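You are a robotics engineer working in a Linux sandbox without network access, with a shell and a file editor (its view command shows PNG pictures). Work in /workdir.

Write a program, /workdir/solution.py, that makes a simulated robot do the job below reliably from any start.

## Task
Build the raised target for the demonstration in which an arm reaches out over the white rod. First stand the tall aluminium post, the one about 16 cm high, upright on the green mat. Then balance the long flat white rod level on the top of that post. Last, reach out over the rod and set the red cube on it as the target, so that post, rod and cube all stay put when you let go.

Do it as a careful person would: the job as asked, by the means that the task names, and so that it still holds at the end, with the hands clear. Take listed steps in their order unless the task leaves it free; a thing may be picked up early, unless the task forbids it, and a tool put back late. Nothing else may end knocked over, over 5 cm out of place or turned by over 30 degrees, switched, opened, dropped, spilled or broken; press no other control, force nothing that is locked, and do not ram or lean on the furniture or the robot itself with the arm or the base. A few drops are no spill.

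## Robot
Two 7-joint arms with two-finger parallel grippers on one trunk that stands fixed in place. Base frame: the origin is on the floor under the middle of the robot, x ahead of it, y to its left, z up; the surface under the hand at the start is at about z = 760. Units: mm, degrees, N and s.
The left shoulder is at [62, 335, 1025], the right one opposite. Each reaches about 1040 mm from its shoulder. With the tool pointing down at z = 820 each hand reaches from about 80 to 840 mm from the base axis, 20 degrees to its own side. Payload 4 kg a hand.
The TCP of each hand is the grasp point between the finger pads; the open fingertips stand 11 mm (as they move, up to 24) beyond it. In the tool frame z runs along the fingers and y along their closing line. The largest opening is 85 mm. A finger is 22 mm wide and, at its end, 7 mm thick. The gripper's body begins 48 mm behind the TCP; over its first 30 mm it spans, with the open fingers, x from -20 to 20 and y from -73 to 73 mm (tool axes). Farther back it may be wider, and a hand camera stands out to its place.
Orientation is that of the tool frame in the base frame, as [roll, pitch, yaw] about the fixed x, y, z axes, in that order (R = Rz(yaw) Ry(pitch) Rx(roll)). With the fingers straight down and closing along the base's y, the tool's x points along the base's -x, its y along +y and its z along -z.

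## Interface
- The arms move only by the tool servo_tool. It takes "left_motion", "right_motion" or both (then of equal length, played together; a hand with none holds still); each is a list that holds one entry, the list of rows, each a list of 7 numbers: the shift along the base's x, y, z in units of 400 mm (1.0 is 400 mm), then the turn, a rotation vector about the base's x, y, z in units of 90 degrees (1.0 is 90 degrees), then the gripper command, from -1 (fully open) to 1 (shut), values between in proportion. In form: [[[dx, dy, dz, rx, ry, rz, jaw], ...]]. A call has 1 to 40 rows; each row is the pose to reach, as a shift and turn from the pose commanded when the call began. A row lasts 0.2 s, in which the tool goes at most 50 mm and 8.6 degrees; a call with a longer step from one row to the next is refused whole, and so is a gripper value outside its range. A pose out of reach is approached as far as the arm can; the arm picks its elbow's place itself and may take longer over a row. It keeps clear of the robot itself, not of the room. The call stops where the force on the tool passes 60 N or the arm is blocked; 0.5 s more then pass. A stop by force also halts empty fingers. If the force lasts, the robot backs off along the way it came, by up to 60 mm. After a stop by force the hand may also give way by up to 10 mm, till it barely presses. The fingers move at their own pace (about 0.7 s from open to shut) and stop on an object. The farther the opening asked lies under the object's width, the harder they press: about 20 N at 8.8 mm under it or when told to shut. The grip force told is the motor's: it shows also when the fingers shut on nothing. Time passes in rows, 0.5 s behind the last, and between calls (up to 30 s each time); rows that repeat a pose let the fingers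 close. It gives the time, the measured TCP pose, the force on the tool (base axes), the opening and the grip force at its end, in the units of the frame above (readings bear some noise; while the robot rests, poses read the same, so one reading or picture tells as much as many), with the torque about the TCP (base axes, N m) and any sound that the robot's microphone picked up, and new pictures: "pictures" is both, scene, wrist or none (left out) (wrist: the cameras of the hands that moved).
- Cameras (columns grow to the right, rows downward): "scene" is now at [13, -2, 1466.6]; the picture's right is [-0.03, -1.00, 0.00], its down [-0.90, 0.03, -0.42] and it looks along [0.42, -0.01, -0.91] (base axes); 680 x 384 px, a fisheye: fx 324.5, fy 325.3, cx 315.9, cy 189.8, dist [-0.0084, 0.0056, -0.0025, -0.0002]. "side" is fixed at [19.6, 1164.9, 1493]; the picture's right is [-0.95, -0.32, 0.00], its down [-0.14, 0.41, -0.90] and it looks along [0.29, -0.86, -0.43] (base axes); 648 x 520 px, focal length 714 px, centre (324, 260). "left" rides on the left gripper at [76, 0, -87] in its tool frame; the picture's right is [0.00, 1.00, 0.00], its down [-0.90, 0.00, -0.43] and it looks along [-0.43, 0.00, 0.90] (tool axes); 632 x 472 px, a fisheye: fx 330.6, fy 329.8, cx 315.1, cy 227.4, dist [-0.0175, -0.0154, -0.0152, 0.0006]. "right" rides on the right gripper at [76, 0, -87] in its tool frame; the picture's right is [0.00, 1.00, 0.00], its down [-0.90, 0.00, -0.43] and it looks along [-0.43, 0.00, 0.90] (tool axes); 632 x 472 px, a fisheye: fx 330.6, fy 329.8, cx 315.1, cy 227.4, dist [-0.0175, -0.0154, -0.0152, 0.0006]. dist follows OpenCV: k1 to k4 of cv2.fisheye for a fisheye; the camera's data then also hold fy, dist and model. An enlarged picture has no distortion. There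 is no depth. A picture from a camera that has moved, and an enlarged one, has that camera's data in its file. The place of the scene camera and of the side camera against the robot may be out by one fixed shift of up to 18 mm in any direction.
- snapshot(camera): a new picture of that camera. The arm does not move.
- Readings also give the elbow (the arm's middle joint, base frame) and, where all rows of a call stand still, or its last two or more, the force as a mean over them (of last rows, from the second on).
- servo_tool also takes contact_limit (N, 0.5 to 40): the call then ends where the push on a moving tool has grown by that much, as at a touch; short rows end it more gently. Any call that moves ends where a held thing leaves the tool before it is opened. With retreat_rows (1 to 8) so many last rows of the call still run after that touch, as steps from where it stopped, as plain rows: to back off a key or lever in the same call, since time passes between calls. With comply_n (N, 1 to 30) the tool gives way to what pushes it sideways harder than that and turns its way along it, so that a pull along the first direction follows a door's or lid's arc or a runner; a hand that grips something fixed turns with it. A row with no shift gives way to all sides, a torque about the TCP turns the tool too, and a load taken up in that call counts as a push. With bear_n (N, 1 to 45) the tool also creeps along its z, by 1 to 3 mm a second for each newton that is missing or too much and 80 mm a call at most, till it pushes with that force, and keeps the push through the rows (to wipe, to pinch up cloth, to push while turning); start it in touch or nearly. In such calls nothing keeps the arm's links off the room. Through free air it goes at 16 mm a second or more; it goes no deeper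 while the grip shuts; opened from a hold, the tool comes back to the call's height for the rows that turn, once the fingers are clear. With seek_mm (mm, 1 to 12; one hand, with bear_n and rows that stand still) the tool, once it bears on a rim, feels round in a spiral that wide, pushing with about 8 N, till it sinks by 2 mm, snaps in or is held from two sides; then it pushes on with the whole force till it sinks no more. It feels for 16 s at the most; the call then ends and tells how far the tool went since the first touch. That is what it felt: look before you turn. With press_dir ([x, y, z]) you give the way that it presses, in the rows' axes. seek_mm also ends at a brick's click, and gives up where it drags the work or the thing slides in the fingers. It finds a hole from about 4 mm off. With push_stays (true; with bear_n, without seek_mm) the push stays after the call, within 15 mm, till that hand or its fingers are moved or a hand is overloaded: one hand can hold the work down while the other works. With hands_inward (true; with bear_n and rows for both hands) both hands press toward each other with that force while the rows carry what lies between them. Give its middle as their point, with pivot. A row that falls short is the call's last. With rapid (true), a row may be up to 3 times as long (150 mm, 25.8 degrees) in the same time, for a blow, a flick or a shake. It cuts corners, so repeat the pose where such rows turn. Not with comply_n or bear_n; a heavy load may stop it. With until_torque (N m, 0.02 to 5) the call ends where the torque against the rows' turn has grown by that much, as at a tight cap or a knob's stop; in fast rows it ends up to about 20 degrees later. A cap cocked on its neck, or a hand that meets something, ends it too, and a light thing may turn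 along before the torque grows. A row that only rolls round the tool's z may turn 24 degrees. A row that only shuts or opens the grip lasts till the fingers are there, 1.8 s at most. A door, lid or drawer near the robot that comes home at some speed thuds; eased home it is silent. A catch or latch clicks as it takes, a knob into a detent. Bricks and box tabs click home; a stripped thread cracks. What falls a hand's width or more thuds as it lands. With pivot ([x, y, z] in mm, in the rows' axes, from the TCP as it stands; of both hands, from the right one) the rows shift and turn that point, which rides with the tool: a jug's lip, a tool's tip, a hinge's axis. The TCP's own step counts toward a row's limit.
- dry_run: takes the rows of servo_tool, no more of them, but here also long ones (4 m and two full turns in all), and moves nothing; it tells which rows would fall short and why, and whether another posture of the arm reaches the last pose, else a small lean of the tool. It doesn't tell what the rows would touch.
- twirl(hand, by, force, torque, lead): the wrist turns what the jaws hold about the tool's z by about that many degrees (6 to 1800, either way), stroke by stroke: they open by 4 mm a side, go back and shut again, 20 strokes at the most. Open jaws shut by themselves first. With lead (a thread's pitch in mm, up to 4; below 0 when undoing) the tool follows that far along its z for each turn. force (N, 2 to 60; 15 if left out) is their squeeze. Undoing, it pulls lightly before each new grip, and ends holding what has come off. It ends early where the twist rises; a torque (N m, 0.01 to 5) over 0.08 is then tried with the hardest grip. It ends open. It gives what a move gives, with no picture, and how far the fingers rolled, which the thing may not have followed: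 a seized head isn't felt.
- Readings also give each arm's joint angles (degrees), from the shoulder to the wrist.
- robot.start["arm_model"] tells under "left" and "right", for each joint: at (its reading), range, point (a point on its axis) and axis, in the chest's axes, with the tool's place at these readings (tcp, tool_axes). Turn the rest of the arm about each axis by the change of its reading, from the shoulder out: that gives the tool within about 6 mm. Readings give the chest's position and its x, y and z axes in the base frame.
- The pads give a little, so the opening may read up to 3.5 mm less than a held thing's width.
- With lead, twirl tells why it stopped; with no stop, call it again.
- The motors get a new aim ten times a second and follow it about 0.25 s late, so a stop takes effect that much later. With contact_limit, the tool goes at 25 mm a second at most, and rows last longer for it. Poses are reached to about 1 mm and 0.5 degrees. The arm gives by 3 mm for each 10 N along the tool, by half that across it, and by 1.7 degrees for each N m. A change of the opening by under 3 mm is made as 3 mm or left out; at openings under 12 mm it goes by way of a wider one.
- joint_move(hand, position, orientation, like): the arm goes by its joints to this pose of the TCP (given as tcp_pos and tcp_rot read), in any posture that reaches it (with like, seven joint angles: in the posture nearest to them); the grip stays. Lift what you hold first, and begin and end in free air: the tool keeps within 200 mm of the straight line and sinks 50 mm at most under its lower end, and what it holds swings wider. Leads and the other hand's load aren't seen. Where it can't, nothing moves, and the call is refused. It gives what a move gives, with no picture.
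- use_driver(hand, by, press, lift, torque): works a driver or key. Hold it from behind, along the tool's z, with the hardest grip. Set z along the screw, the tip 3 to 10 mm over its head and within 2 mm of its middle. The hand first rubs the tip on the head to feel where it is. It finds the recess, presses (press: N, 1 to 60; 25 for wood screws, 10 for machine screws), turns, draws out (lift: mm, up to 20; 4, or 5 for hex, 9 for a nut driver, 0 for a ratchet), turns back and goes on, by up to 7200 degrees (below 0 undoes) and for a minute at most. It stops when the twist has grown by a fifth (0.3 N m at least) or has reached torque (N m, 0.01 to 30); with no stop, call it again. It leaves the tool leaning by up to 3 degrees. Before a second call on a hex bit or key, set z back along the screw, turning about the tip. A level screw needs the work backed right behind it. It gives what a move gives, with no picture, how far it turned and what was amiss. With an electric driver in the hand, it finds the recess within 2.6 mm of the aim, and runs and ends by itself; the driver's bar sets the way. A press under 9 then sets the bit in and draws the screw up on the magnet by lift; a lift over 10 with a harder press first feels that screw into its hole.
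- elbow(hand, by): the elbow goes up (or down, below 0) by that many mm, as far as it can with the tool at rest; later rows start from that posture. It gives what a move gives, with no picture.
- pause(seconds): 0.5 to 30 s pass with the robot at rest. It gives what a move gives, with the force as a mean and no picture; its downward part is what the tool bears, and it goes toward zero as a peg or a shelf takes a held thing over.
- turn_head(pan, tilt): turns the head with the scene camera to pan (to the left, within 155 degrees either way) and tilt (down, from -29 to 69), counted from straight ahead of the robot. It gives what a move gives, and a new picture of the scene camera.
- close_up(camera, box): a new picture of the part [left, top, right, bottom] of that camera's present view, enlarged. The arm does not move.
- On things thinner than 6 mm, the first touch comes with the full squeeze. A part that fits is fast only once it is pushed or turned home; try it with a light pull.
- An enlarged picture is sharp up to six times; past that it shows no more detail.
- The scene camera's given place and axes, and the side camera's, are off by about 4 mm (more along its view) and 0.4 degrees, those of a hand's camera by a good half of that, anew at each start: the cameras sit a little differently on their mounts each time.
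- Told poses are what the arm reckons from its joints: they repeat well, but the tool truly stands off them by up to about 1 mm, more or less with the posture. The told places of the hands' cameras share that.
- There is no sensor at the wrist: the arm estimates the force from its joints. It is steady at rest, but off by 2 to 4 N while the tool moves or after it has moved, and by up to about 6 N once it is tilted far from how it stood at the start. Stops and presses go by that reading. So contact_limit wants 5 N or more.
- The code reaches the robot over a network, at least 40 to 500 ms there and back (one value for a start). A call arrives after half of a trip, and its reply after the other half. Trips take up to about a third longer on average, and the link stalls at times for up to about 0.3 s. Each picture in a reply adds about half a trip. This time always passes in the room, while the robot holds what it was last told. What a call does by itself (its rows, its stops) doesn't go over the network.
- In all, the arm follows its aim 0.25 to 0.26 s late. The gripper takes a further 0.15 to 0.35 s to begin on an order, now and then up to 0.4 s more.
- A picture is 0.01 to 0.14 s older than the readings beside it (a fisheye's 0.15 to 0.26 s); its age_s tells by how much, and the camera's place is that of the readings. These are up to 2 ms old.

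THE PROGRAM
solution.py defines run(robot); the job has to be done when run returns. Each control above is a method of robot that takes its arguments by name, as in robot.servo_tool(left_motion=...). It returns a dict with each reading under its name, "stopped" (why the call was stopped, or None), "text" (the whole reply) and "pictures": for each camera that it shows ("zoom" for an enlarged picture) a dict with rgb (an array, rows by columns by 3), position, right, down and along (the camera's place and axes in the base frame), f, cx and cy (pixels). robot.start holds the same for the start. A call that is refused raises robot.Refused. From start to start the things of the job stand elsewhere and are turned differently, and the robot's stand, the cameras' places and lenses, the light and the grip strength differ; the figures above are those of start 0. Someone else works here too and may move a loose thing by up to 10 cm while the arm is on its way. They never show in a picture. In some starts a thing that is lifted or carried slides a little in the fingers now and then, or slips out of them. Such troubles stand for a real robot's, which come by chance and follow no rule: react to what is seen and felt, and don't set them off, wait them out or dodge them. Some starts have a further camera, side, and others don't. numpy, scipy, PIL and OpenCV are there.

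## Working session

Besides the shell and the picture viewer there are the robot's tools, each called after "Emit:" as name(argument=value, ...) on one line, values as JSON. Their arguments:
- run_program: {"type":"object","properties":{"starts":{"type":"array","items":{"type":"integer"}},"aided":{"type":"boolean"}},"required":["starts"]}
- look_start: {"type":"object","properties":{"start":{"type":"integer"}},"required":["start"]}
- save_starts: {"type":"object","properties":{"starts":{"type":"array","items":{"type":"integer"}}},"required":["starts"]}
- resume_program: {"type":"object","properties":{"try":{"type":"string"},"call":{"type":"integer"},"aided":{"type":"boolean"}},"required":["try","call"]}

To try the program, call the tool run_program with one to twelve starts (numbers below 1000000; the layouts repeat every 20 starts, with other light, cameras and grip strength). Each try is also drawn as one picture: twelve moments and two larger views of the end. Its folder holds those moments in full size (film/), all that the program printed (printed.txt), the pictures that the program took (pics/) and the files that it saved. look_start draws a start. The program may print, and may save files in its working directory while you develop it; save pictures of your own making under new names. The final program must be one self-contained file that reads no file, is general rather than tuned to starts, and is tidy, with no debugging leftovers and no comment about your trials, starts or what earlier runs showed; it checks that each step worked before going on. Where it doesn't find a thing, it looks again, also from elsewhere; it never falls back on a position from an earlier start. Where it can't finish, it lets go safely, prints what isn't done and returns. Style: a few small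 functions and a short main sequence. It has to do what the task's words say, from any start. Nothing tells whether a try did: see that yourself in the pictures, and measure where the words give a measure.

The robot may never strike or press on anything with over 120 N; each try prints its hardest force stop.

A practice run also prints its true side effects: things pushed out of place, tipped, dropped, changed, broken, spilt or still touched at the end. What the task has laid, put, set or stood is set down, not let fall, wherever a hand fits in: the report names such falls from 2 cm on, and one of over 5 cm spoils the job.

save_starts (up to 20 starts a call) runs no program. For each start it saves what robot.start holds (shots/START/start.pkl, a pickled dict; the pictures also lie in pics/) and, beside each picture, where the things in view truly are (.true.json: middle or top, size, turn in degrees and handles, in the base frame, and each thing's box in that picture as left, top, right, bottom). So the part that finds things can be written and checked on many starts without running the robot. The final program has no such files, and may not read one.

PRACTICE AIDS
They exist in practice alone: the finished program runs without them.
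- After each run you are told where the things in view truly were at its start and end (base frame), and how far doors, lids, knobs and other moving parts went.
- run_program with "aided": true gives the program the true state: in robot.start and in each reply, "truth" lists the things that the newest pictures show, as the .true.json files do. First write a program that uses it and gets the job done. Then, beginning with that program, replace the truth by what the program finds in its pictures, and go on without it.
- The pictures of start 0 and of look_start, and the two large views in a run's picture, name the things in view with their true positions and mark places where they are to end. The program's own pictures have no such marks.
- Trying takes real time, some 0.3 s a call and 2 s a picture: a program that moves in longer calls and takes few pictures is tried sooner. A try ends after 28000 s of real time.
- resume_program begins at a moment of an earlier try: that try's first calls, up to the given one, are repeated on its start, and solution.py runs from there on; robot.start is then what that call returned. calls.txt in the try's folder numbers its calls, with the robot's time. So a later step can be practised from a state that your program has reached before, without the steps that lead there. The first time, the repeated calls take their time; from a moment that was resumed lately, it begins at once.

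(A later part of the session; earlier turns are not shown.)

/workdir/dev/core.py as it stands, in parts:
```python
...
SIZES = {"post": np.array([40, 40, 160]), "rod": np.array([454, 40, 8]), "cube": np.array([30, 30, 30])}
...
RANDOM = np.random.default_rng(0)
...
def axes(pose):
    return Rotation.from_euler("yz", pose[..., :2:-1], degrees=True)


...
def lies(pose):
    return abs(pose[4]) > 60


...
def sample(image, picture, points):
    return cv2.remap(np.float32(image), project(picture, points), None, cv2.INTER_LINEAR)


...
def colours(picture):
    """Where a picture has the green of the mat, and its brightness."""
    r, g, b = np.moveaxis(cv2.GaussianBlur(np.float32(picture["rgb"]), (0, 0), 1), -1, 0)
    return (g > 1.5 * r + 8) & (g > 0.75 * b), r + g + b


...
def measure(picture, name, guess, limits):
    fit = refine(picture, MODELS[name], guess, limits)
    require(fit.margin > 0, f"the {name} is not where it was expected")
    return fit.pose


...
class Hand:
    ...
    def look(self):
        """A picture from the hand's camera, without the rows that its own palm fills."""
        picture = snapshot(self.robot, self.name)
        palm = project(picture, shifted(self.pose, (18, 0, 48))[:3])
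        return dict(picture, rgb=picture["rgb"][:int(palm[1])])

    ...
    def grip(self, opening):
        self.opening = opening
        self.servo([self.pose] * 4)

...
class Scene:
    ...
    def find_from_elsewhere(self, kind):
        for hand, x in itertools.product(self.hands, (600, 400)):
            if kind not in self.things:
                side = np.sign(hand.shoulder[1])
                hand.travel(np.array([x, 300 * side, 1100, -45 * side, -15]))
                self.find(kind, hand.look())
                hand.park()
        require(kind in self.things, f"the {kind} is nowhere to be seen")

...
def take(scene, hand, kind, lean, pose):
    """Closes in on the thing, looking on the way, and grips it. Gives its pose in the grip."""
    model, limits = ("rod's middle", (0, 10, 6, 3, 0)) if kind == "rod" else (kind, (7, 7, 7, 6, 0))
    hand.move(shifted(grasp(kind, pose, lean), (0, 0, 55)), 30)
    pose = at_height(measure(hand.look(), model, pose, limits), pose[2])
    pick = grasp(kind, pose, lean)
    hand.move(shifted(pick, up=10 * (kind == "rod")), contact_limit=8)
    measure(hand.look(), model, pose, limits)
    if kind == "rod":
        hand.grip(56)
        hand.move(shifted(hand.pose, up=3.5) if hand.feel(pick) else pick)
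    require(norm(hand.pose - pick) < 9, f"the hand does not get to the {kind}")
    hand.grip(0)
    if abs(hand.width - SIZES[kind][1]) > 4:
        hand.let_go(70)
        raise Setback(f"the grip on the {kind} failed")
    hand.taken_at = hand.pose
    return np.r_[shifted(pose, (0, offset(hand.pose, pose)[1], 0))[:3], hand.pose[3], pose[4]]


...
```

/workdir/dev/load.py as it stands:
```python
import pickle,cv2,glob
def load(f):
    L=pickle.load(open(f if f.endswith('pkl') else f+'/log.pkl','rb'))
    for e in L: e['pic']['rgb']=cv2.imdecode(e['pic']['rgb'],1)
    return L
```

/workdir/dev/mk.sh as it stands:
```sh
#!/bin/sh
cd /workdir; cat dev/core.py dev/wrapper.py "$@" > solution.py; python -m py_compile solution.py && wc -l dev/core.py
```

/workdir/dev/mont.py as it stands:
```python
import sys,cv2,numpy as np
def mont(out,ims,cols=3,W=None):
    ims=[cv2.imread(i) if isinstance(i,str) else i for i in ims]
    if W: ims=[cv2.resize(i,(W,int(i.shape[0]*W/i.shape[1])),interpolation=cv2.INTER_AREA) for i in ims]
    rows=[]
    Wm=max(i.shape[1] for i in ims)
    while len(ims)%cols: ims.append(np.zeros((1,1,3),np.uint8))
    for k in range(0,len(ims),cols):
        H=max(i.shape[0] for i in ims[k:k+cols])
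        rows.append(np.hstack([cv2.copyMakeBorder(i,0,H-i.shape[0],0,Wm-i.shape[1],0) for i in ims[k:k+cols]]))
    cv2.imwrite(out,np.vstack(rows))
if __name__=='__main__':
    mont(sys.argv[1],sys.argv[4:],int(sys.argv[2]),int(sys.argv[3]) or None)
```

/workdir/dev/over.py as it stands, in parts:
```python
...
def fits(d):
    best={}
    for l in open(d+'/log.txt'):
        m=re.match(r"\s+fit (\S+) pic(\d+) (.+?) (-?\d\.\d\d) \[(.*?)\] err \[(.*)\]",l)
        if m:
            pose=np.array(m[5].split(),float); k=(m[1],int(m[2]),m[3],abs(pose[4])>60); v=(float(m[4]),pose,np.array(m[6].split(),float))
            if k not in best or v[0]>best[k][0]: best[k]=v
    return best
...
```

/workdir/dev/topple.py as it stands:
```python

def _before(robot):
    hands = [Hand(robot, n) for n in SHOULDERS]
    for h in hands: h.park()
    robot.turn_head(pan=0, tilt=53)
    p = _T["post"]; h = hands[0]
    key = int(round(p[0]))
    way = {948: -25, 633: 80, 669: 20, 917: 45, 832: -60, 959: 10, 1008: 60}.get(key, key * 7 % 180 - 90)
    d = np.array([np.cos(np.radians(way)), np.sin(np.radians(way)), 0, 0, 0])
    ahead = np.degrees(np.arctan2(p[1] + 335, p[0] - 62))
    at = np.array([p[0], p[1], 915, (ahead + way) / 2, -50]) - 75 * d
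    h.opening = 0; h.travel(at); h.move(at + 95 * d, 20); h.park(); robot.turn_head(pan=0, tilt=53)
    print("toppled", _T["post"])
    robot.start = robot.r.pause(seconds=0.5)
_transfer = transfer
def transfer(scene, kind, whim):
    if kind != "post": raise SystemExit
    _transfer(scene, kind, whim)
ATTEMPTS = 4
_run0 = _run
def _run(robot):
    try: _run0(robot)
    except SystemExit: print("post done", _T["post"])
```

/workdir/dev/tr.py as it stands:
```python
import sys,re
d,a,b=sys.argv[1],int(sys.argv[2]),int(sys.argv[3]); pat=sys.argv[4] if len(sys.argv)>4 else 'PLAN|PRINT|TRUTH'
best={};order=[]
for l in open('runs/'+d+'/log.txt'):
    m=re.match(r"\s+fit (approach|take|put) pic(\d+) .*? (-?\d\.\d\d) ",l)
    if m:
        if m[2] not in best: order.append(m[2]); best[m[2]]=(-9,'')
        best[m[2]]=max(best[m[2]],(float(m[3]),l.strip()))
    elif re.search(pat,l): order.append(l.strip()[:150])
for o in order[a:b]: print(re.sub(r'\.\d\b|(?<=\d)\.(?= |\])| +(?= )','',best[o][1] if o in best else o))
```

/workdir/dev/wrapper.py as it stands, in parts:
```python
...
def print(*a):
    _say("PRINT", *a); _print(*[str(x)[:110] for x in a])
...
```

```bash
cd /workdir && for d in $(ls runs | grep ^012); do echo == $d; python dev/tr.py $d 0 40; done | cut -c1-170
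```

```text
== 012_start14
TRUTH post [ 633 -143 840 66 0]
TRUTH rod [410 -60 764 89 0]
TRUTH cube [ 743 -137 775 19 0]
TRUTH post [676 -47 783 44 90]
PRINT toppled [676 -47 783 44 90]
PLAN post right -45 [672 -46 780 66 -90 ] [634 146 783 30 -90]
fit approach pic16 post 0.73 [673 -48 782 66 90 ] err [-2 -1 -0 22]
fit approach pic17 post 0.78 [673 -48 781 66 90 ] err [-2 -1 -1 22]
fit take pic18 post 0.74 [674 -48 782 66 -90 ] err [-2 -1 -0 22]
fit take pic19 post 0.79 [674 -48 781 66 -90 ] err [-1 -1 -1 22]
TRUTH post [676 -47 783 -40 90]
TRUTH post [ 675 -48 794 -155 91]
TRUTH post [677 -47 867 58 90]
TRUTH post [624 -57 866 141 90]
TRUTH post [ 637 147 865 -123 90]
TRUTH post [ 636 147 865 -148 90]
TRUTH post [637 147 804 128 90]
TRUTH post [637 147 783 150 90]
TRUTH post [637 147 783 -51 90]
PLAN post right -45 [645 146 780 29 -90 ] [634 138 783 75 -90]
fit approach pic27 post 0.76 [634 147 782 29 90 ] err [-2 0 -0 -9]
fit approach pic28 post 0.75 [634 147 781 29 90 ] err [-2 0 -1 -9]
fit take pic29 post 0.75 [635 147 781 29 -90 ] err [-1 0 -1 -9]
fit take pic30 post 0.81 [635 146 781 29 -90 ] err [-1 -0 -1 -9]
TRUTH post [638 147 783 148 90]
TRUTH post [637 148 794 -89 90]
TRUTH post [637 147 866 -49 90]
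TRUTH post [623 164 866 -33 90]
TRUTH post [635 139 865 -82 90]
TRUTH post [635 139 866 37 90]
TRUTH post [635 140 803 -70 90]
TRUTH post [636 139 783 -23 90]
TRUTH post [636 139 783 -55 90]
PLAN post right 70 [ 493 -416 780 25 90 ] [634 -6 843 30 0]
fit approach pic55 post 0.00 [ 615 -560 784 116 90 ] err [ -20 -699 1 -8]
fit approach pic56 post 0.41 [ 614 -433 791 117 90 ] err [ -21 -572 8 -8 ]
fit approach pic57 post 0.00 [ 563 -458 784 117 90 ] err [ -72 -597 1 -8 ]
fit approach pic58 post 0.00 [ 615 -555 787 116 90 ] err [ -20 -694 4 -8]
fit approach pic59 post 0.00 [ 466 -504 754 -63 90 ] err [-169 -643 -28 -8]
PRINT Setback: the post is gone from where it was seen
== 012_start15
TRUTH post [832 -75 840 40 0]
TRUTH rod [388 213 764 81 0]
TRUTH cube [ 547 -194 775 169 0]
TRUTH post [ 898 -154 780 40 90]
PRINT toppled [ 898 -154 780 40 90]
PLAN post left -45 [ 878 -153 780 -50 -90 ] [582 242 783 30 -90]
fit approach pic9 post 0.61 [ 901 -154 782 -49 90 ] err [ 3 -0 2 0]
fit approach pic10 post 0.67 [ 901 -155 783 -49 90 ] err [ 3 -1 3 0]
PLAN post left -45 [ 902 -156 780 -49 -90 ] [582 242 783 30 -90]
fit approach pic11 post 0.62 [ 901 -155 782 130 90 ] err [ 3 -1 2 0]
fit approach pic12 post 0.66 [ 901 -155 783 130 90 ] err [ 3 -1 3 0]
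fit take pic13 post 0.59 [ 901 -155 783 -50 -90 ] err [ 3 -1 3 0 ]
fit take pic14 post 0.59 [ 901 -155 781 -50 -90 ] err [ 3 -1 1 0 ]
TRUTH post [ 900 -153 780 39 90]
TRUTH post [ 901 -155 793 39 90]
TRUTH post [ 903 -152 873 40 90]
TRUTH post [ 585 -119 853 79 90]
TRUTH post [581 242 863 120 90]
TRUTH post [581 243 802 119 90]
TRUTH post [581 242 783 119 90]
PLAN post left 85 [566 242 780 29 90 ] [578 242 843 45 0]
fit approach pic23 post 0.68 [ 584 243 782 -150 90 ] err [ 2 1 -0 0]
fit approach pic24 post 0.67 [ 583 243 783 -150 90 ] err [1 1 0 0]
PLAN post left 85 [582 242 780 29 90 ] [574 210 843 30 0]
fit approach pic25 post 0.68 [583 243 782 29 90 ] err [ 1 1 -0 0]
fit approach pic26 post 0.65 [583 243 783 29 90 ] err [1 1 0 0]
fit take pic27 post 0.63 [583 243 782 29 90 ] err [ 1 1 -0 0]
fit take pic28 post 0.40 [582 243 782 29 90 ] err [ 0 1 -0 0]
PRINT Setback: the post is not where it was expected
PLAN post left 85 [567 242 780 29 90 ] [578 242 843 45 0]
fit approach pic38 post 0.70 [583 243 783 29 90 ] err [1 1 0 0]
fit approach pic39 post 0.67 [583 243 783 29 90 ] err [1 1 0 0]
PLAN post left 85 [581 242 780 29 90 ] [574 210 843 30 0]
fit approach pic40 post 0.66 [ 583 242 782 -150 90 ] err [ 1 0 -0 0]
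fit approach pic41 post 0.65 [ 583 243 782 -150 90 ] err [ 1 1 -0 0]
fit take pic42 post 0.59 [583 243 783 29 90 ] err [1 1 0 0]
fit take pic43 post 0.38 [582 243 783 29 90 ] err [ 0 1 -0 0]
PRINT Setback: the post is not where it was expected
PLAN post left 85 [567 242 780 29 90 ] [578 242 843 45 0]
fit approach pic52 post 0.69 [ 583 243 782 -150 90 ] err [ 1 1 -0 0]
== 012_start16
TRUTH post [ 948 -195 840 -28 0]
TRUTH rod [364 186 764 102 0]
TRUTH cube [ 578 -86 775 -114 0]
TRUTH post [1040 -245 780 -29 90]
PRINT toppled [1040 -245 780 -29 90]
PRINT Setback: the post is out of reach
PRINT Setback: the post is out of reach
PRINT Setback: the post is out of reach
PRINT Setback: the post is out of reach
PRINT Not in place: post, rod, cube
== 012_start17
TRUTH post [ 917 -246 840 -163 0]
TRUTH rod [329 38 764 88 0]
TRUTH cube [540 -77 775 -94 0]
TRUTH post [1018 -214 780 -163 90]
PRINT toppled [1018 -214 780 -163 90]
PLAN post right -45 [1011 -225 780 17 -90 ] [626 182 783 30 -90]
fit approach pic9 post 0.61 [1023 -213 764 17 90 ] err [ 5 0 -15 0]
fit approach pic10 post 0.57 [1021 -214 768 17 90 ] err [ 3 -0 -11 0]
fit take pic11 post 0.61 [1018 -214 780 17 -90 ] err [ 0 -0 0 0]
fit take pic12 post 0.67 [1018 -215 780 17 -90 ] err [ 0 -1 0 0]
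TRUTH post [1018 -215 780 51 90]
TRUTH post [1018 -215 791 24 90]
TRUTH post [1018 -215 863 -162 90]
TRUTH post [ 629 -209 864 90 90]
TRUTH post [626 182 862 171 90]
TRUTH post [ 625 183 863 -116 90]
TRUTH post [627 182 800 51 90]
TRUTH post [627 182 783 24 90]
TRUTH post [627 182 783 143 90]
PLAN post left 85 [625 169 780 29 90 ] [ 626 182 843 -105 0]
fit approach pic24 post 0.66 [626 183 782 30 90 ] err [ -0 1 -0 -22]
fit approach pic25 post 0.66 [626 182 782 30 90 ] err [ -0 0 -0 -22]
fit take pic26 post 0.59 [625 182 781 30 90 ] err [ -1 0 -1 -23 ]
fit take pic27 post 0.35 [625 182 783 29 90 ] err [ -1 0 0 -23]
PRINT Setback: the post is not where it was expected
PLAN post left 85 [625 169 780 29 90 ] [ 626 182 843 -105 0]
fit approach pic38 post 0.65 [ 625 183 782 -150 90 ] err [ -1 1 -0 -23 ]
fit approach pic39 post 0.65 [ 626 183 782 -149 90 ] err [ -1 1 -0 -22]
PLAN post left 85 [624 182 780 30 90 ] [ 622 178 843 -105 0]
fit approach pic40 post 0.67 [ 626 183 782 -149 90 ] err [ -0 1 -1 -22]
fit approach pic41 post 0.63 [ 625 182 782 -149 90 ] err [ -1 0 -0 -22]
fit take pic42 post 0.61 [625 183 782 30 90 ] err [ -1 1 -0 -22]
fit take pic43 post 0.34 [625 182 782 30 90 ] err [ -1 0 -0 -23 ]
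PRINT Setback: the post is not where it was expected
PLAN post left 85 [627 184 780 30 90 ] [622 174 843 -60 0]
fit approach pic72 post 0.64 [626 183 782 30 90 ] err [ -0 1 -0 -23 ]
fit approach pic73 post 0.62 [626 182 782 30 90 ] err [ -1 0 -0 -22]
fit take pic74 post 0.58 [625 182 782 30 90 ] err [ -1 0 -0 -22]
fit take pic75 post 0.34 [625 182 782 29 90 ] err [ -1 0 -0 -23]
PRINT Setback: the post is not where it was expected
```

```bash
cd /workdir && grep -nE "dry|PLAN|PRINT" runs/012_start14/log.txt | cut -c1-220; grep -E "fit survey" runs/012_start14/log.txt | grep -E "pic(35|64|83|31|60) post" | cut -c1-150; grep -n "TRUTH post" runs/012_start14/log.txt | tail -5
```

```text
18:PRINT toppled [676. -47. 783.  44.  90.]
64:PLAN post right -45 [672.3 -46.6 780.   66.1 -90. ] [634. 146. 783.  30. -90.]
122:   dry left_motion left hand would fall short: row 2 (row 2: joint 4, 6 at its end (1 is at the shoulder); short by 21.0 mm and 1.0 degrees; another posture of the arm reaches the
123:   dry left_motion left hand would fall short: row 2 (row 2: joint 4, 6 at its end (1 is at the shoulder); short by 21.0 mm and 1.0 degrees; another posture of the arm reaches the
124:PLAN post right -45 [645.8 146.6 780.   29.5 -90. ] [634. 138. 783.  75. -90.]
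222:PLAN post right 70 [ 493.9 -416.7  780.    25.4   90. ] [634.  -6. 843.  30.   0.]
233:PRINT Setback: the post is gone from where it was seen
281:PLAN post left 70 [631.6 138.9 780.   74.8  90. ] [634. 146. 843. -75.   0.]
293:PRINT Setback: the post is not where it was expected
326:PRINT Not in place: post, rod, cube
   fit survey pic31 post 0.21 [ 188.7 -203.7  857.9   31.9    0. ] err [-447.3 -342.7   74.9   -3.1]
   fit survey pic31 post 0.28 [601.6 -17.2 820.   -3.5   0. ] err [ -34.4 -156.2   37.   -38.5]
   fit survey pic31 post 0.27 [ 193.7 -243.5  820.2 -188.8    0. ] err [-442.3 -382.5   37.2  -43.8]
   fit survey pic31 post 0.28 [601.6 -17.2 820.   -3.5   0. ] err [ -34.4 -156.2   37.   -38.5]
   fit survey pic31 post 0.39 [ 631.5  134.9  797.4 -104.9   90. ] err [-4.5 -4.1 14.4 40.1]
   fit survey pic31 post 0.30 [ 546.4 -407.   760.2   23.    90. ] err [ -89.6 -546.   -22.8  -12. ]
   fit survey pic31 post 0.00 [949.8  -1.9 774.3 -87.9  90. ] err [ 313.8 -140.9   -8.7  -32.9]
   fit survey pic31 post 0.00 [634.1  13.8 763.5   0.7  90. ] err [  -1.9 -125.2  -19.5  -34.3]
   fit survey pic35 post 0.39 [ 630.9  134.2  793.7 -105.8   90. ] err [-5.1 -4.8 10.7 39.2]
   fit survey pic60 post 0.27 [604.  -15.5 820.1 -90.    0. ] err [ -32.  -154.5   37.1  -35. ]
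   fit survey pic60 post 0.27 [ 193.6 -244.8  826.3  -10.7    0. ] err [-442.4 -383.8   43.3   44.3]
   fit survey pic60 post 0.27 [ 593.8   11.7  837.4 -179.9    0. ] err [ -42.2 -127.3   54.4  -34.9]
   fit survey pic60 post 0.22 [ 235.3 -256.9  825.  -104.8    0. ] err [-400.7 -395.9   42.    40.2]
   fit survey pic60 post 0.00 [ 511.4 -422.3  760.1 -156.1   90. ] err [-124.6 -561.3  -22.9  -11.1]
   fit survey pic60 post 0.39 [631.9 135.1 797.1  75.   90. ] err [-4.1 -3.9 14.1 40. ]
   fit survey pic60 post 0.00 [960.4  -3.  766.2  91.9  90. ] err [ 324.4 -142.   -16.8  -33.1]
   fit survey pic60 post 0.00 [624.2  13.5 776.2   0.8  90. ] err [ -11.8 -125.5   -6.8  -34.2]
   fit survey pic64 post 0.38 [635.3 135.6 789.1  74.3  90. ] err [-0.7 -3.4  6.1 39.3]
   fit survey pic83 post 0.38 [ 632.6   61.   793.5 -105.6   90. ] err [ -5.4  -3.   10.5 -10.6]
148:   TRUTH post [635. 140. 803. -70.  90.]
150:   TRUTH post [636. 139. 783. -23.  90.]
152:   TRUTH post [636. 139. 783. -55.  90.]
289:   TRUTH post [637.  80. 783. -22.  90.]
291:   TRUTH post [638.  64. 783.  -5.  90.]
```

```bash
cd /workdir && ls runs/012_start14 runs/012_start14/film | head -40; cat dev/ov.py
```

```text
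runs/012_start14:
calls.txt
film
film.png
log.pkl
log.txt
pics
printed.txt
solution.py

runs/012_start14/film:
00_0s.png
01_25s.png
02_45s.png
03_65s.png
04_90s.png
05_120s.png
06_158s.png
07_202s.png
08_238s.png
09_297s.png
10_340s.png
11_381s.png
import sys,re; sys.path.insert(0,'dev')
from over import *
ims=[]
for arg in sys.argv[1:]:
    d,ids=arg.split(':'); d='runs/'+d; L=load(d); F=fits(d)
    for i in map(int,ids.split(',')):
        c=[(k,v) for k,v in F.items() if k[1]==i]
        if c:
            k,v=max(c,key=lambda x:x[1][0]); ims.append(draw(L[i],k[2],v[1],'%s %d %.2f'%(k[0][-8:],i,v[0])))
        else: ims.append(L[i]['pic']['rgb'][...,::-1].copy())
mont('dev/a.png',ims,4,440)
```

```bash
cd /workdir && python - <<'E'
s=open('dev/core.py').read()
s=s.replace("""    measure(hand.look(), model, pose, limits)
    if kind == "rod":
        hand.grip(56)""","""    if not lies(pose):
        measure(hand.look(), model, pose, limits)
    if kind == "rod":
        hand.grip(56)""")
s=s.replace("""        for hand, x in itertools.product(self.hands, (600, 400)):
            if kind not in self.things:
                side""","""        for hand, x in itertools.product(RANDOM.permutation(self.hands), (600, 400)):
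            if kind not in self.things:
                side""")
open('dev/core.py','w').write(s)
E
python - <<'E'
import numpy as np
class H: pass
print(np.random.default_rng(0).permutation([H(),H()]))
E
dev/mk.sh dev/topple.py
```

```text
[<__main__.H object at 0x7fa1daa1d940>
 <__main__.H object at 0x7fa1daa42990>]
699 dev/core.py
```

Emit:
run_program(starts=[15,17,14], aided=true)

```text
start 15: the program ran to its end; ended at 223 s after 97 calls; force stops 0; side effects: none; picture: runs/013_start15/film.png
truly, at the start (base frame, mm): aluminium profile post middle [832.0, -75.0, 840.0], turned 40.0 degrees; green grid mat middle [747.0, 139.0, 761.0], turned 84.0 degrees; white rod middle [388.0, 213.0, 764.0], turned 81.0 degrees; aluminium post top top [832.0, -75.0, 920.0], turned 38.0 degrees; red cube middle [547.0, -194.0, 775.0], turned 169.0 degrees; esc key middle [507.0, -299.0, 793.0], slid to -0.0 (shut 0.0, open 3.0); media web key middle [535.0, -290.0, 793.0], slid to -0.0 (shut 0.0, open 1.0); grave key middle [487.0, -309.0, 791.0], slid to -0.0 (shut 0.0, open 3.0); tab key middle [472.0, -322.0, 790.0], slid to -0.0 (shut 0.0, open 3.0); media mail key middle [543.0, -307.0, 793.0], slid to -0.0 (shut 0.0, open 1.0); one key middle [496.0, -326.0, 791.0], slid to -0.0 (shut 0.0, open 3.0); caps key middle [456.0, -332.0, 788.0], slid to -0.0 (shut 0.0, open 3.0); function one key middle [524.0, -333.0, 793.0], slid to -0.0 (shut 0.0, open 3.0); letter q key middle [483.0, -343.0, 790.0], slid to -0.0 (shut 0.0, open 3.0); shift key middle [442.0, -345.0, 787.0], slid to -0.0 (shut 0.0, open 3.0); media find key middle [552.0, -324.0, 793.0], slid to -0.0 (shut 0.0, open 1.0)
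truly, at the end (base frame, mm): aluminium profile post middle [572.0, 207.0, 843.0], turned 120.0 degrees; green grid mat middle [747.0, 139.0, 761.0], turned 84.0 degrees; white rod middle [388.0, 213.0, 764.0], turned 81.0 degrees; aluminium post top top [572.0, 207.0, 923.0], turned 118.0 degrees; red cube middle [547.0, -194.0, 775.0], turned 169.0 degrees; right alt key middle [514.0, -532.0, 785.0], slid to -0.0 (shut 0.0, open 3.0); menu key middle [525.0, -553.0, 785.0], slid to -0.0 (shut 0.0, open 3.0); space key middle [479.0, -462.0, 785.0], slid to -0.0 (shut 0.0, open 3.0); right ctrl key middle [537.0, -577.0, 785.0], slid to -0.0 (shut 0.0, open 3.0); dot key middle [524.0, -509.0, 787.0], slid to -0.0 (shut 0.0, open 3.0); comma key middle [515.0, -492.0, 787.0], slid to -0.0 (shut 0.0, open 3.0); slash key middle [532.0, -526.0, 787.0], slid to -0.0 (shut 0.0, open 3.0); letter m key middle [507.0, -475.0, 787.0], slid to -0.0 (shut 0.0, open 3.0); right shift key middle [548.0, -557.0, 787.0], slid to -0.0 (shut 0.0, open 3.0); letter n key middle [498.0, -458.0, 787.0], slid to -0.0 (shut 0.0, open 3.0); left key middle [550.0, -603.0, 785.0], slid to -0.0 (shut 0.0, open 3.0)
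truly, parts that move: esc key slides from 0 (shut) to 3 (open) mm: -0 at the start, -0 to -0 on the way, -0 at the end; media web key slides from 0 (shut) to 1 (open) mm: -0 at the start, -0 to -0 on the way, -0 at the end; grave key slides from 0 (shut) to 3 (open) mm: -0 at the start, -0 to -0 on the way, -0 at the end; tab key slides from 0 (shut) to 3 (open) mm: -0 at the start, -0 to -0 on the way, -0 at the end; media mail key slides from 0 (shut) to 1 (open) mm: -0 at the start, -0 to -0 on the way, -0 at the end; one key slides from 0 (shut) to 3 (open) mm: -0 at the start, -0 to -0 on the way, -0 at the end; caps key slides from 0 (shut) to 3 (open) mm: -0 at the start, -0 to -0 on the way, -0 at the end; function one key slides from 0 (shut) to 3 (open) mm: -0 at the start, -0 to -0 on the way, -0 at the end
toppled [ 898. -155.  780.   40.   90.]
post done [572. 207. 843. 120.   0.]

start 17: the program ran to its end; ended at 254 s after 95 calls; force stops 0; side effects: none; picture: runs/013_start17/film.png
truly, at the start (base frame, mm): aluminium profile post middle [917.0, -246.0, 840.0], turned -163.0 degrees; green grid mat middle [786.0, 110.0, 761.0], turned -90.0 degrees; white rod middle [329.0, 38.0, 764.0], turned 88.0 degrees; aluminium post top top [917.0, -246.0, 920.0], turned -165.0 degrees; red cube middle [540.0, -77.0, 775.0], turned -94.0 degrees; ctrl key middle [471.0, -397.0, 785.0], slid to -0.0 (shut 0.0, open 3.0); caps key middle [506.0, -382.0, 788.0], slid to -0.0 (shut 0.0, open 3.0); grave key middle [537.0, -359.0, 791.0], slid to -0.0 (shut 0.0, open 3.0); tab key middle [522.0, -372.0, 790.0], slid to -0.0 (shut 0.0, open 3.0); shift key middle [492.0, -395.0, 787.0], slid to -0.0 (shut 0.0, open 3.0); esc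 key middle [557.0, -349.0, 793.0], slid to -0.0 (shut 0.0, open 3.0); one key middle [546.0, -376.0, 791.0], slid to -0.0 (shut 0.0, open 3.0); letter q key middle [533.0, -393.0, 790.0], slid to -0.0 (shut 0.0, open 3.0); fn key middle [483.0, -421.0, 785.0], slid to -0.0 (shut 0.0, open 3.0); letter a key middle [518.0, -406.0, 788.0], slid to -0.0 (shut 0.0, open 3.0); media web key middle [585.0, -340.0, 793.0], slid to -0.0 (shut 0.0, open 1.0)
truly, at the end (base frame, mm): aluminium profile post middle [621.0, 184.0, 843.0], turned 74.0 degrees; green grid mat middle [786.0, 110.0, 761.0], turned -90.0 degrees; white rod middle [329.0, 38.0, 764.0], turned 88.0 degrees; aluminium post top top [621.0, 184.0, 923.0], turned 72.0 degrees; red cube middle [540.0, -77.0, 775.0], turned -94.0 degrees; space key middle [529.0, -512.0, 785.0], slid to -0.0 (shut 0.0, open 3.0); alt key middle [494.0, -442.0, 785.0], slid to -0.0 (shut 0.0, open 3.0); letter b key middle [540.0, -491.0, 787.0], slid to -0.0 (shut 0.0, open 3.0); letter n key middle [548.0, -508.0, 787.0], slid to -0.0 (shut 0.0, open 3.0); letter v key middle [531.0, -474.0, 787.0], slid to -0.0 (shut 0.0, open 3.0); letter m key middle [557.0, -525.0, 787.0], slid to -0.0 (shut 0.0, open 3.0); right alt key middle [564.0, -582.0, 785.0], slid to -0.0 (shut 0.0, open 3.0); letter c key middle [523.0, -457.0, 787.0], slid to -0.0 (shut 0.0, open 3.0); comma key middle [565.0, -542.0, 787.0], slid to -0.0 (shut 0.0, open 3.0); fn key middle [483.0, -421.0, 785.0], slid to -0.0 (shut 0.0, open 3.0); letter x key middle [514.0, -440.0, 787.0], slid to -0.0 (shut 0.0, open 3.0)
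truly, parts that move: ctrl key slides from 0 (shut) to 3 (open) mm: -0 at the start, -0 to -0 on the way, -0 at the end; caps key slides from 0 (shut) to 3 (open) mm: -0 at the start, -0 to -0 on the way, -0 at the end; grave key slides from 0 (shut) to 3 (open) mm: -0 at the start, -0 to -0 on the way, -0 at the end; tab key slides from 0 (shut) to 3 (open) mm: -0 at the start, -0 to -0 on the way, -0 at the end; shift key slides from 0 (shut) to 3 (open) mm: -0 at the start, -0 to -0 on the way, -0 at the end; esc key slides from 0 (shut) to 3 (open) mm: -0 at the start, -0 to -0 on the way, -0 at the end; one key slides from 0 (shut) to 3 (open) mm: -0 at the start, -0 to -0 on the way, -0 at the end; letter q key slides from 0 (shut) to 3 (open) mm: -0 at the start, -0 to -0 on the way, -0 at the end
toppled [1018. -214.  780. -163.   90.]
post done [621. 184. 843.  74.   0.]

start 14: the program ran to its end; ended at 457 s after 207 calls; force stops 0; side effects: post tipped; picture: runs/013_start14/film.png
truly, at the start (base frame, mm): aluminium profile post middle [633.0, -143.0, 840.0], turned 66.0 degrees; green grid mat middle [786.0, 60.0, 761.0], turned -90.0 degrees; white rod middle [410.0, -60.0, 764.0], turned 89.0 degrees; aluminium post top top [633.0, -143.0, 920.0], turned 64.0 degrees; red cube middle [743.0, -137.0, 775.0], turned 19.0 degrees; paper letter x middle [648.0, 287.0, 762.0], turned -90.0 degrees; grave key middle [537.0, -409.0, 791.0], slid to -0.0 (shut 0.0, open 3.0); esc key middle [557.0, -399.0, 793.0], slid to -0.0 (shut 0.0, open 3.0); tab key middle [522.0, -422.0, 790.0], slid to -0.0 (shut 0.0, open 3.0); caps key middle [506.0, -432.0, 788.0], slid to -0.0 (shut 0.0, open 3.0); ctrl key middle [471.0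, -447.0, 785.0], slid to -0.0 (shut 0.0, open 3.0); shift key middle [492.0, -445.0, 787.0], slid to -0.0 (shut 0.0, open 3.0); media web key middle [585.0, -390.0, 793.0], slid to -0.0 (shut 0.0, open 1.0); one key middle [546.0, -426.0, 791.0], slid to -0.0 (shut 0.0, open 3.0); grey ball stand middle [749.0, 67.0, 794.0], turned -90.0 degrees; letter q key middle [533.0, -443.0, 790.0], slid to -0.0 (shut 0.0, open 3.0)
truly, at the end (base frame, mm): aluminium profile post middle [635.0, 148.0, 783.0], turned -65.0 degrees; green grid mat middle [786.0, 60.0, 761.0], turned -90.0 degrees; white rod middle [410.0, -60.0, 764.0], turned 89.0 degrees; aluminium post top top [656.0, 225.0, 783.0], turned -15.0 degrees; red cube middle [743.0, -137.0, 775.0], turned 19.0 degrees; alt key middle [494.0, -492.0, 785.0], slid to -0.0 (shut 0.0, open 3.0); space key middle [529.0, -562.0, 785.0], slid to -0.0 (shut 0.0, open 3.0); fn key middle [483.0, -471.0, 785.0], slid to -0.0 (shut 0.0, open 3.0); letter c key middle [523.0, -507.0, 787.0], slid to -0.0 (shut 0.0, open 3.0); letter v key middle [531.0, -524.0, 787.0], slid to -0.0 (shut 0.0, open 3.0); letter x key middle [514.0, -490.0, 787.0], slid to -0.0 (shut 0.0, open 3.0); ctrl key middle [471.0, -447.0, 785.0], slid to -0.0 (shut 0.0, open 3.0); letter b key middle [540.0, -541.0, 787.0], slid to -0.0 (shut 0.0, open 3.0); letter z key middle [505.0, -473.0, 787.0], slid to -0.0 (shut 0.0, open 3.0); letter n key middle [548.0, -558.0, 787.0], slid to -0.0 (shut 0.0, open 3.0); shift key middle [492.0, -445.0, 787.0], slid to -0.0 (shut 0.0, open 3.0)
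truly, parts that move: grave key slides from 0 (shut) to 3 (open) mm: -0 at the start, -0 to -0 on the way, -0 at the end; esc key slides from 0 (shut) to 3 (open) mm: -0 at the start, -0 to -0 on the way, -0 at the end; tab key slides from 0 (shut) to 3 (open) mm: -0 at the start, -0 to -0 on the way, -0 at the end; caps key slides from 0 (shut) to 3 (open) mm: -0 at the start, -0 to -0 on the way, -0 at the end; ctrl key slides from 0 (shut) to 3 (open) mm: -0 at the start, -0 to -0 on the way, -0 at the end; shift key slides from 0 (shut) to 3 (open) mm: -0 at the start, -0 to -0 on the way, -0 at the end; media web key slides from 0 (shut) to 1 (open) mm: -0 at the start, -0 to -0 on the way, -0 at the end; one key slides from 0 (shut) to 3 (open) mm: -0 at the start, -0 to -0 on the way, -0 at the end
toppled [674. -48. 783.  52.  90.]
Setback: the post is gone from where it was seen
Setback: the post is gone from where it was seen
Not in place: post, rod, cube
```

```bash
cd /workdir && python dev/tr.py 013_start14 0 80 'PLAN|PRINT|dry' | grep -v "^fit take" | cut -c1-170; grep -E "fit survey" runs/013_start14/log.txt | awk '$5>0.33' | cut -c1-150 | head -20;  grep -E "fit find_from" runs/013_start14/log.txt | awk '$5>0.38' | cut -c1-150 | head -20
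```

```text
PRINT toppled [674 -48 783 52 90]
dry left_motion left hand would fall short: row 3, 4, 7, 8 (row 3: joint 4, 6 at its end (1 is at the shoulder); short by 69 mm and 7 degrees; ano
dry left_motion left hand would fall short: row 3, 4, 7, 8, 11, 12, 13 (row 3: joint 4, 6 at its end (1 is at the shoulder); short by 69 mm and 7 
PLAN post right -45 [670 -47 780 67 -90 ] [634 146 783 30 -90]
fit approach pic17 post 0.73 [671 -49 782 67 90 ] err [-2 -1 -0 15]
fit approach pic18 post 0.78 [671 -49 781 67 90 ] err [-2 -1 -1 15]
dry right_motion right hand would fall short: row 13, 14, 15, 16, 17 (row 13: joint 4 at its end (1 is at the shoulder); short by 0 mm and 17 degr
dry right_motion right hand would fall short: row 13, 14, 15, 16, 17 (row 13: joint 4 at its end (1 is at the shoulder); short by 0 mm and 24 degr
PLAN post right -45 [ 495 -415 780 25 -90 ] [634 34 783 30 -90]
fit approach pic46 post 0.37 [ 467 -504 769 -63 90 ] err [-169 -651 -14 -12]
fit approach pic47 post 0.43 [ 467 -505 769 -63 90 ] err [-169 -652 -13 -12]
fit approach pic48 post 0.00 [ 634 -419 759 -63 90 ] err [ -2 -566 -23 -12]
fit approach pic49 post 0.31 [ 486 -427 781 26 90 ] err [-150 -574 -1 -12]
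PLAN post right 70 [ 463 -503 780 -63 90 ] [634 34 843 90 0]
fit approach pic50 post 0.30 [ 536 -540 760 116 90 ] err [-100 -687 -22 -12]
fit approach pic51 post 0.35 [ 534 -536 758 116 90 ] err [-102 -683 -24 -12]
fit approach pic52 post 0.27 [ 479 -547 788 116 90 ] err [-157 -694 5 -12]
fit approach pic53 post 0.26 [ 500 -463 750 116 90 ] err [-136 -610 -32 -12]
PRINT Setback: the post is gone from where it was seen
dry left_motion left hand would fall short: row 2 (row 2: joint 6 at its end (1 is at the shoulder); short by 21 mm and 1 degrees; another posture
dry left_motion left hand would fall short: row 2 (row 2: joint 6 at its end (1 is at the shoulder); short by 21 mm and 1 degrees; another posture
PLAN post right -45 [645 146 780 29 -90 ] [634 146 783 75 -90]
fit approach pic63 post 0.76 [634 147 782 29 90 ] err [-2 0 -1 -9]
fit approach pic64 post 0.74 [634 146 781 29 90 ] err [-2 -0 -1 -9]
PLAN post right 70 [ 497 -414 780 25 90 ] [634 6 843 60 0]
fit approach pic94 post 0.00 [ 613 -559 783 -63 90 ] err [ -21 -707 0 1]
fit approach pic95 post 0.00 [ 598 -437 751 -63 90 ] err [ -36 -585 -31 1]
fit approach pic96 post 0.00 [ 562 -458 783 -63 90 ] err [ -72 -606 0 1]
fit approach pic97 post 0.00 [ 613 -560 782 -63 90 ] err [ -21 -708 -0 1]
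fit approach pic98 post 0.00 [ 465 -504 753 -63 90 ] err [-169 -652 -29 1]
PRINT Setback: the post is gone from where it was seen
PRINT Not in place: post, rod, cube
   fit survey pic0 rod 0.61 [426.  -30.6 750.6  88.6   0. ] err [ 29.6 -15.5 -13.4  -0.4]
   fit survey pic0 rod 0.57 [ 424.3 -115.7  750.5   88.5    0. ] err [-55.5 -15.2 -13.5  -0.5]
   fit survey pic7 rod 0.81 [420.9 -59.5 755.2  88.6   0. ] err [  0.7 -10.8  -8.8  -0.4]
   fit survey pic0 rod 0.72 [418.2 -61.4 764.1 -89.6   3.3] err [-1.2 -8.2  0.1  1.4]
   fit survey pic0 rod 0.67 [976.  203.1 891.   12.1  31.6] err [ 272.9 -561.4  127.   -76.9]
   fit survey pic0 rod 0.56 [755.3 477.1 893.8  31.2  37.9] err [ 543.  -335.9  129.8  -57.8]
   fit survey pic0 rod 0.58 [411.5 -73.3 776.4  87.    3. ] err [-13.3  -1.7  12.4  -2. ]
   fit survey pic8 rod 0.80 [419.4 -61.  757.9 -90.6   1.4] err [-0.9 -9.4 -6.1  0.4]
   fit survey pic9 rod 0.62 [969.4 197.7 887.4  11.1  31.8] err [ 267.4 -554.8  123.4  -77.9]
   fit survey pic0 cube 0.73 [ 761.4 -136.5  765.    99.6    0. ] err [ 18.4   0.5 -10.   -9.4]
   fit survey pic0 cube 0.64 [ 766.1 -137.   765.     8.6    0. ] err [ 23.1   0.  -10.  -10.4]
   fit survey pic0 cube 0.62 [ 736.1 -132.1  785.     3.8    0. ] err [ -6.9   4.9  10.  -15.2]
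   fit survey pic10 cube 0.80 [ 761.6 -138.9  760.   108.4    0. ] err [ 18.6  -1.9 -15.   -0.6]
   fit survey pic20 rod 0.73 [420.8 -57.7 759.4  88.6   0. ] err [  2.4 -10.7  -4.6  -0.4]
   fit survey pic20 rod 0.49 [428.2  38.6 750.2 -91.5   0. ] err [ 98.9 -16.5 -13.8  -0.5]
   fit survey pic20 rod 0.35 [ 591.2 -499.2  776.2  116.2    0. ] err [-436.  -188.9   12.2   27.2]
   fit survey pic26 rod 0.81 [421.1 -59.6 754.7  88.7   0. ] err [  0.6 -11.1  -9.3  -0.3]
   fit survey pic20 rod 0.69 [548.1 125.6 912.7  17.9  37.4] err [ 188.  -134.8  148.7  -71.1]
   fit survey pic20 rod 0.68 [1085.7  203.3  912.8   11.5   39.3] err [ 275.  -671.   148.8  -77.5]
   fit survey pic20 rod 0.45 [812.6 440.7 854.8  18.8  25.3] err [ 507.6 -393.8   90.8  -70.2]
   fit find_from_elsewhere pic11 post 0.55 [670.1 -48.5 785.1  67.6  90. ] err [-3.9 -0.5  2.1 15.6]
   fit find_from_elsewhere pic16 post 0.63 [670.3 -48.6 783.1  67.5  90. ] err [-3.7 -0.6  0.1 15.5]
   fit find_from_elsewhere pic43 post 0.46 [ 497.6 -421.8  762.2 -154.7   90. ] err [-139.4 -568.8  -20.8  -13.7]
   fit find_from_elsewhere pic91 post 0.46 [ 498.5 -418.5  769.6 -154.7   90. ] err [-136.5 -566.5  -13.4    0.3]
```

```bash
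cd /workdir && grep -E "fit (survey|find_from_elsewhere) pic[0-9]+ post" runs/013_start14/log.txt | awk '{print $2,$3,$5,$6,$7,$8,$9,$10,$11}' | sort -k2,2V -k3,3nr | awk '!s[$2]++' | head -40; python dev/ov.py 013_start14:20,25,43,47
```

```text
survey pic0 0.31 [ 701.9 -57.9 800. -112.5 90.
survey pic1 0.19 [ 188.7 -199.4 846.4 -137.4 0.
survey pic2 0.17 [596. 27.7 828. -89.5 0. ]
survey pic3 0.12 [ 223.7 -279. 810.3 98.4 0.
survey pic4 0.13 [ 971.2 -435.7 824. -24. 0.
survey pic5 0.32 [ 705.4 -60.6 792.3 -112.8 90.
survey pic6 0.33 [648.6 -58.7 808.1 67.5 90. ]
find_from_elsewhere pic11 0.55 [670.1 -48.5 785.1 67.6 90. ]
find_from_elsewhere pic12 0.25 [624.8 -3.2 810.7 141.5 0. ]
find_from_elsewhere pic13 0.13 [ 359.6 -242.7 823.2 180. 0.
find_from_elsewhere pic14 0.17 [ 936. -423.4 861.7 -16.1 0.
find_from_elsewhere pic15 0.13 [ 663.1 -123.6 836.6 83.1 0.
find_from_elsewhere pic16 0.63 [670.3 -48.6 783.1 67.5 90. ]
survey pic20 0.31 [ 544.3 -405.9 762.2 23.6 90.
survey pic21 0.28 [573.7 4.1 858.4 -1.2 0. ]
survey pic22 0.17 [ 220.5 -277.1 812.4 92. 0.
survey pic23 0.18 [ 203.5 -211.9 847.7 84.8 0.
survey pic24 0.00 [ 546.7 -409.9 752.8 22.9 90.
survey pic25 0.18 [365.1 71.2 808.5 -91.3 90. ]
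find_from_elsewhere pic30 0.30 [ 593.4 148.1 760.1 -151.3 90.
find_from_elsewhere pic31 0.22 [622.7 -67.4 856.3 0. 0. ]
find_from_elsewhere pic32 0.19 [624.1 2.9 811.9 51. 0. ]
find_from_elsewhere pic33 0.17 [ 942. -426.6 846.6 -17.4 0.
find_from_elsewhere pic34 0.08 [ 414.4 -273.2 835.3 -165.8 0.
find_from_elsewhere pic35 0.19 [ 635.1 -434.6 809.8 116.8 90.
find_from_elsewhere pic36 0.37 [ 605.5 143.4 770. -150.6 90.
find_from_elsewhere pic37 0.00 [272.8 4.8 807.7 -89.9 90. ]
find_from_elsewhere pic38 0.33 [ 497.1 -419.4 765.7 -154.7 90.
find_from_elsewhere pic39 0.21 [ 522.5 -446.6 828.9 -65.3 0.
find_from_elsewhere pic40 0.18 [429.3 -93.6 818.1 175.1 0. ]
find_from_elsewhere pic41 0.21 [431.6 6.4 866.3 2.1 0. ]
find_from_elsewhere pic42 0.16 [ 429.2 -134.3 810.9 175.3 0.
find_from_elsewhere pic43 0.46 [ 497.6 -421.8 762.2 -154.7 90.
find_from_elsewhere pic44 0.30 [ 429.5 -134. 775.8 88.8 90.
find_from_elsewhere pic45 0.28 [432.1 -28.4 791.7 89. 90. ]
survey pic54 0.42 [642. 147.1 787.3 29.3 90. ]
survey pic55 0.22 [573.3 -5.7 858.8 -93. 0. ]
survey pic56 0.22 [ 188.7 -202.7 852.2 126.9 0.
survey pic57 0.17 [ 236.1 -261.2 826.5 71.9 0.
survey pic58 0.59 [647.3 146.5 778.1 29.5 90. ]
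```

View /workdir/dev/a.png

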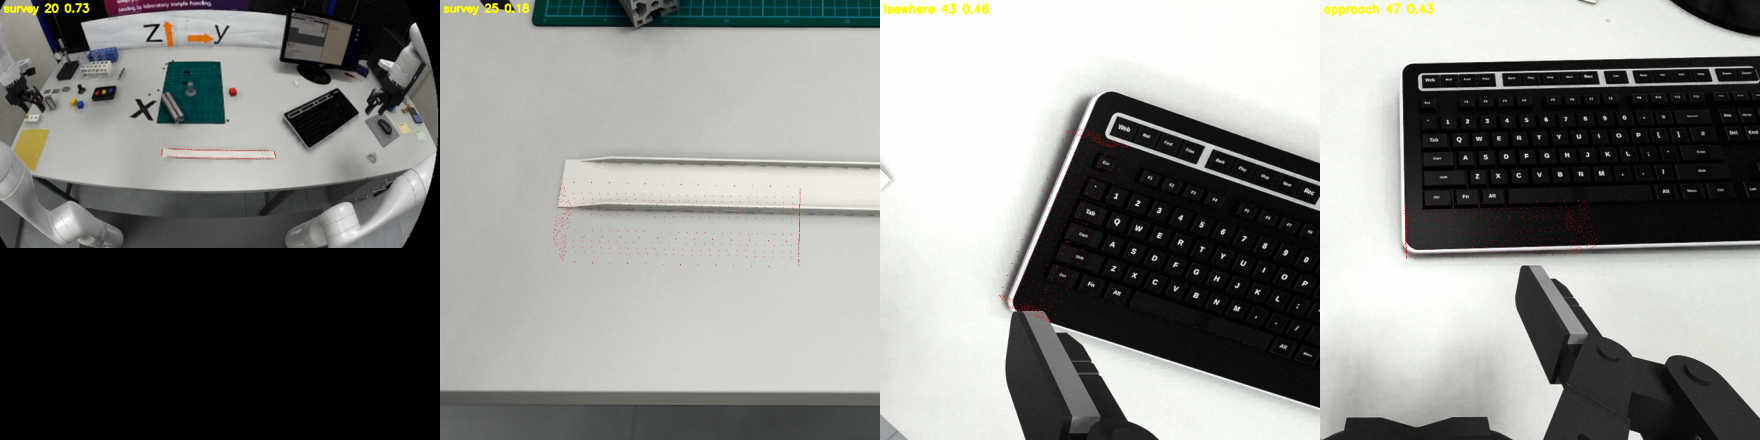

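```bash
cd /workdir && cat dev/over.py | head -40; cat > dev/t12.py <<'E'
import sys,pickle,re,glob; sys.path.insert(0,'dev')
import numpy as np, cv2
from over import load, fits
import core as C
for d in sorted(glob.glob('runs/01[123]_*')):
    try: L=load(d); F=fits(d)
    except Exception as e: print(d,e); continue
    out={True:[],False:[]}
    for k,v in F.items():
        if k[2]!='post' or abs(v[1][4])<60 or v[0]<0.3: continue
        e=L[k[1]]; t=e['truth'].get('post'); p=e['pic']; pose=np.array(v[1])
        g,b=C.colours(p)
        body=pose[:3]+C.axes(pose).apply(C.RANDOM.uniform(-.45,.45,(400,3))*C.SIZES['post'])
        s=C.sample(b,p,body[None])
        out[bool(np.linalg.norm(pose[:2]-t[:2])<45)].append((round(v[0],2),int(np.percentile(s,40)),round(float(np.percentile(s,40)/np.percentile(b,95)),2)))
    print(d,'true',sorted(out[True],key=lambda x:x[2])[:4],'false',sorted(out[False],key=lambda x:-x[0])[:5])
E
python dev/t12.py
```

```text
import sys,re,pickle; sys.path.insert(0,'dev')
from core import *
from load import load
from mont import mont
def draw(e,model,pose,txt,crop=None):
    im=e['pic']['rgb'][...,::-1].copy(); P=project(e['pic'],pose[:3]+axes(pose).apply(MODELS[model].edges[:,:3]))
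    for u,v in P:
        if 0<=u<im.shape[1] and 0<=v<im.shape[0]: im[int(v),int(u)]=(0,0,255)
    if crop:
        c=P.mean(0).astype(int); x=np.clip(c[0]-crop,0,im.shape[1]-2*crop); y=np.clip(c[1]-crop,0,im.shape[0]-2*crop); im=im[y:y+2*crop,x:x+2*crop].copy()
    cv2.putText(im,txt,(5,18),0,.55,(0,255,255),2); return im
def fits(d):
    best={}
    for l in open(d+'/log.txt'):
        m=re.match(r"\s+fit (\S+) pic(\d+) (.+?) (-?\d\.\d\d) \[(.*?)\] err \[(.*)\]",l)
        if m:
            pose=np.array(m[5].split(),float); k=(m[1],int(m[2]),m[3],abs(pose[4])>60); v=(float(m[4]),pose,np.array(m[6].split(),float))
            if k not in best or v[0]>best[k][0]: best[k]=v
    return best
if __name__=='__main__':
    ims=[]
    for d in sys.argv[1:]:
        L=load(d); F=[(k,v) for k,v in fits(d).items() if k[2]=='post' and k[3]]
        tr=[x for x in F if norm(x[1][2][:3])<45 and L[x[0][1]]['truth']['post'][4]>60]
        fa=sorted([x for x in F if norm(x[1][2][:3])>45],key=lambda x:-x[1][0])[:6:3]
        for k,v in tr+fa: ims.append(draw(L[k[1]],'post',v[1],'%s %d %.2f'%(k[0][:8],k[1],v[0]),170))
    mont('dev/a.png',ims,5)
runs/011_start14 true [(0.77, 424, 0.59), (0.77, 448, 0.61), (0.76, 464, 0.61), (0.76, 393, 0.63)] false [(0.53, 627, 0.84), (0.52, 663, 0.87), (0.51, 651, 0.86), (0.51, 628, 0.85), (0.51, 607, 0.85)]
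runs/011_start15 true [(0.41, 435, 0.59), (0.41, 443, 0.61), (0.41, 446, 0.61), (0.41, 452, 0.62)] false []
runs/011_start16 true [(0.38, 377, 0.56), (0.38, 378, 0.56), (0.38, 382, 0.57), (0.38, 379, 0.57)] false []
runs/011_start17 true [(0.37, 350, 0.54), (0.37, 354, 0.55), (0.37, 354, 0.55), (0.37, 361, 0.56)] false []
runs/011_start18 true [(0.42, 433, 0.6), (0.42, 435, 0.61), (0.42, 445, 0.62), (0.42, 447, 0.62)] false [(0.46, 689, 0.92), (0.46, 689, 0.92), (0.44, 679, 0.91), (0.44, 689, 0.91), (0.43, 669, 0.92)]
runs/012_start14 true [(0.38, 216, 0.36), (0.3, 223, 0.37), (0.39, 272, 0.47), (0.42, 295, 0.51)] false [(0.45, 41, 0.05), (0.41, 43, 0.06), (0.35, 750, 0.98), (0.32, 759, 0.99)]
runs/012_start15 true [(0.37, 262, 0.37), (0.4, 278, 0.38), (0.38, 301, 0.41), (0.44, 435, 0.59)] false []
runs/012_start16 true [(0.38, 391, 0.58), (0.39, 389, 0.58), (0.39, 393, 0.59), (0.39, 396, 0.59)] false []
runs/012_start17 true [(0.34, 165, 0.33), (0.35, 169, 0.35), (0.34, 186, 0.36), (0.48, 347, 0.54)] false [(0.39, 355, 0.55), (0.39, 614, 1.08), (0.38, 689, 1.03), (0.37, 678, 1.01), (0.3, 82, 0.13)]
runs/013_start14 true [(0.32, 223, 0.37), (0.37, 346, 0.45), (0.48, 273, 0.47), (0.41, 267, 0.47)] false [(0.46, 46, 0.06), (0.46, 51, 0.07), (0.43, 73, 0.1), (0.37, 71, 0.1), (0.35, 43, 0.06)]
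runs/013_start15 true [(0.54, 446, 0.61), (0.54, 476, 0.68), (0.74, 482, 0.69), (0.66, 526, 0.7)] false [(0.44, 431, 0.59)]
runs/013_start17 true [(0.48, 347, 0.54), (0.4, 354, 0.55), (0.69, 386, 0.65), (0.63, 351, 0.65)] false []
```

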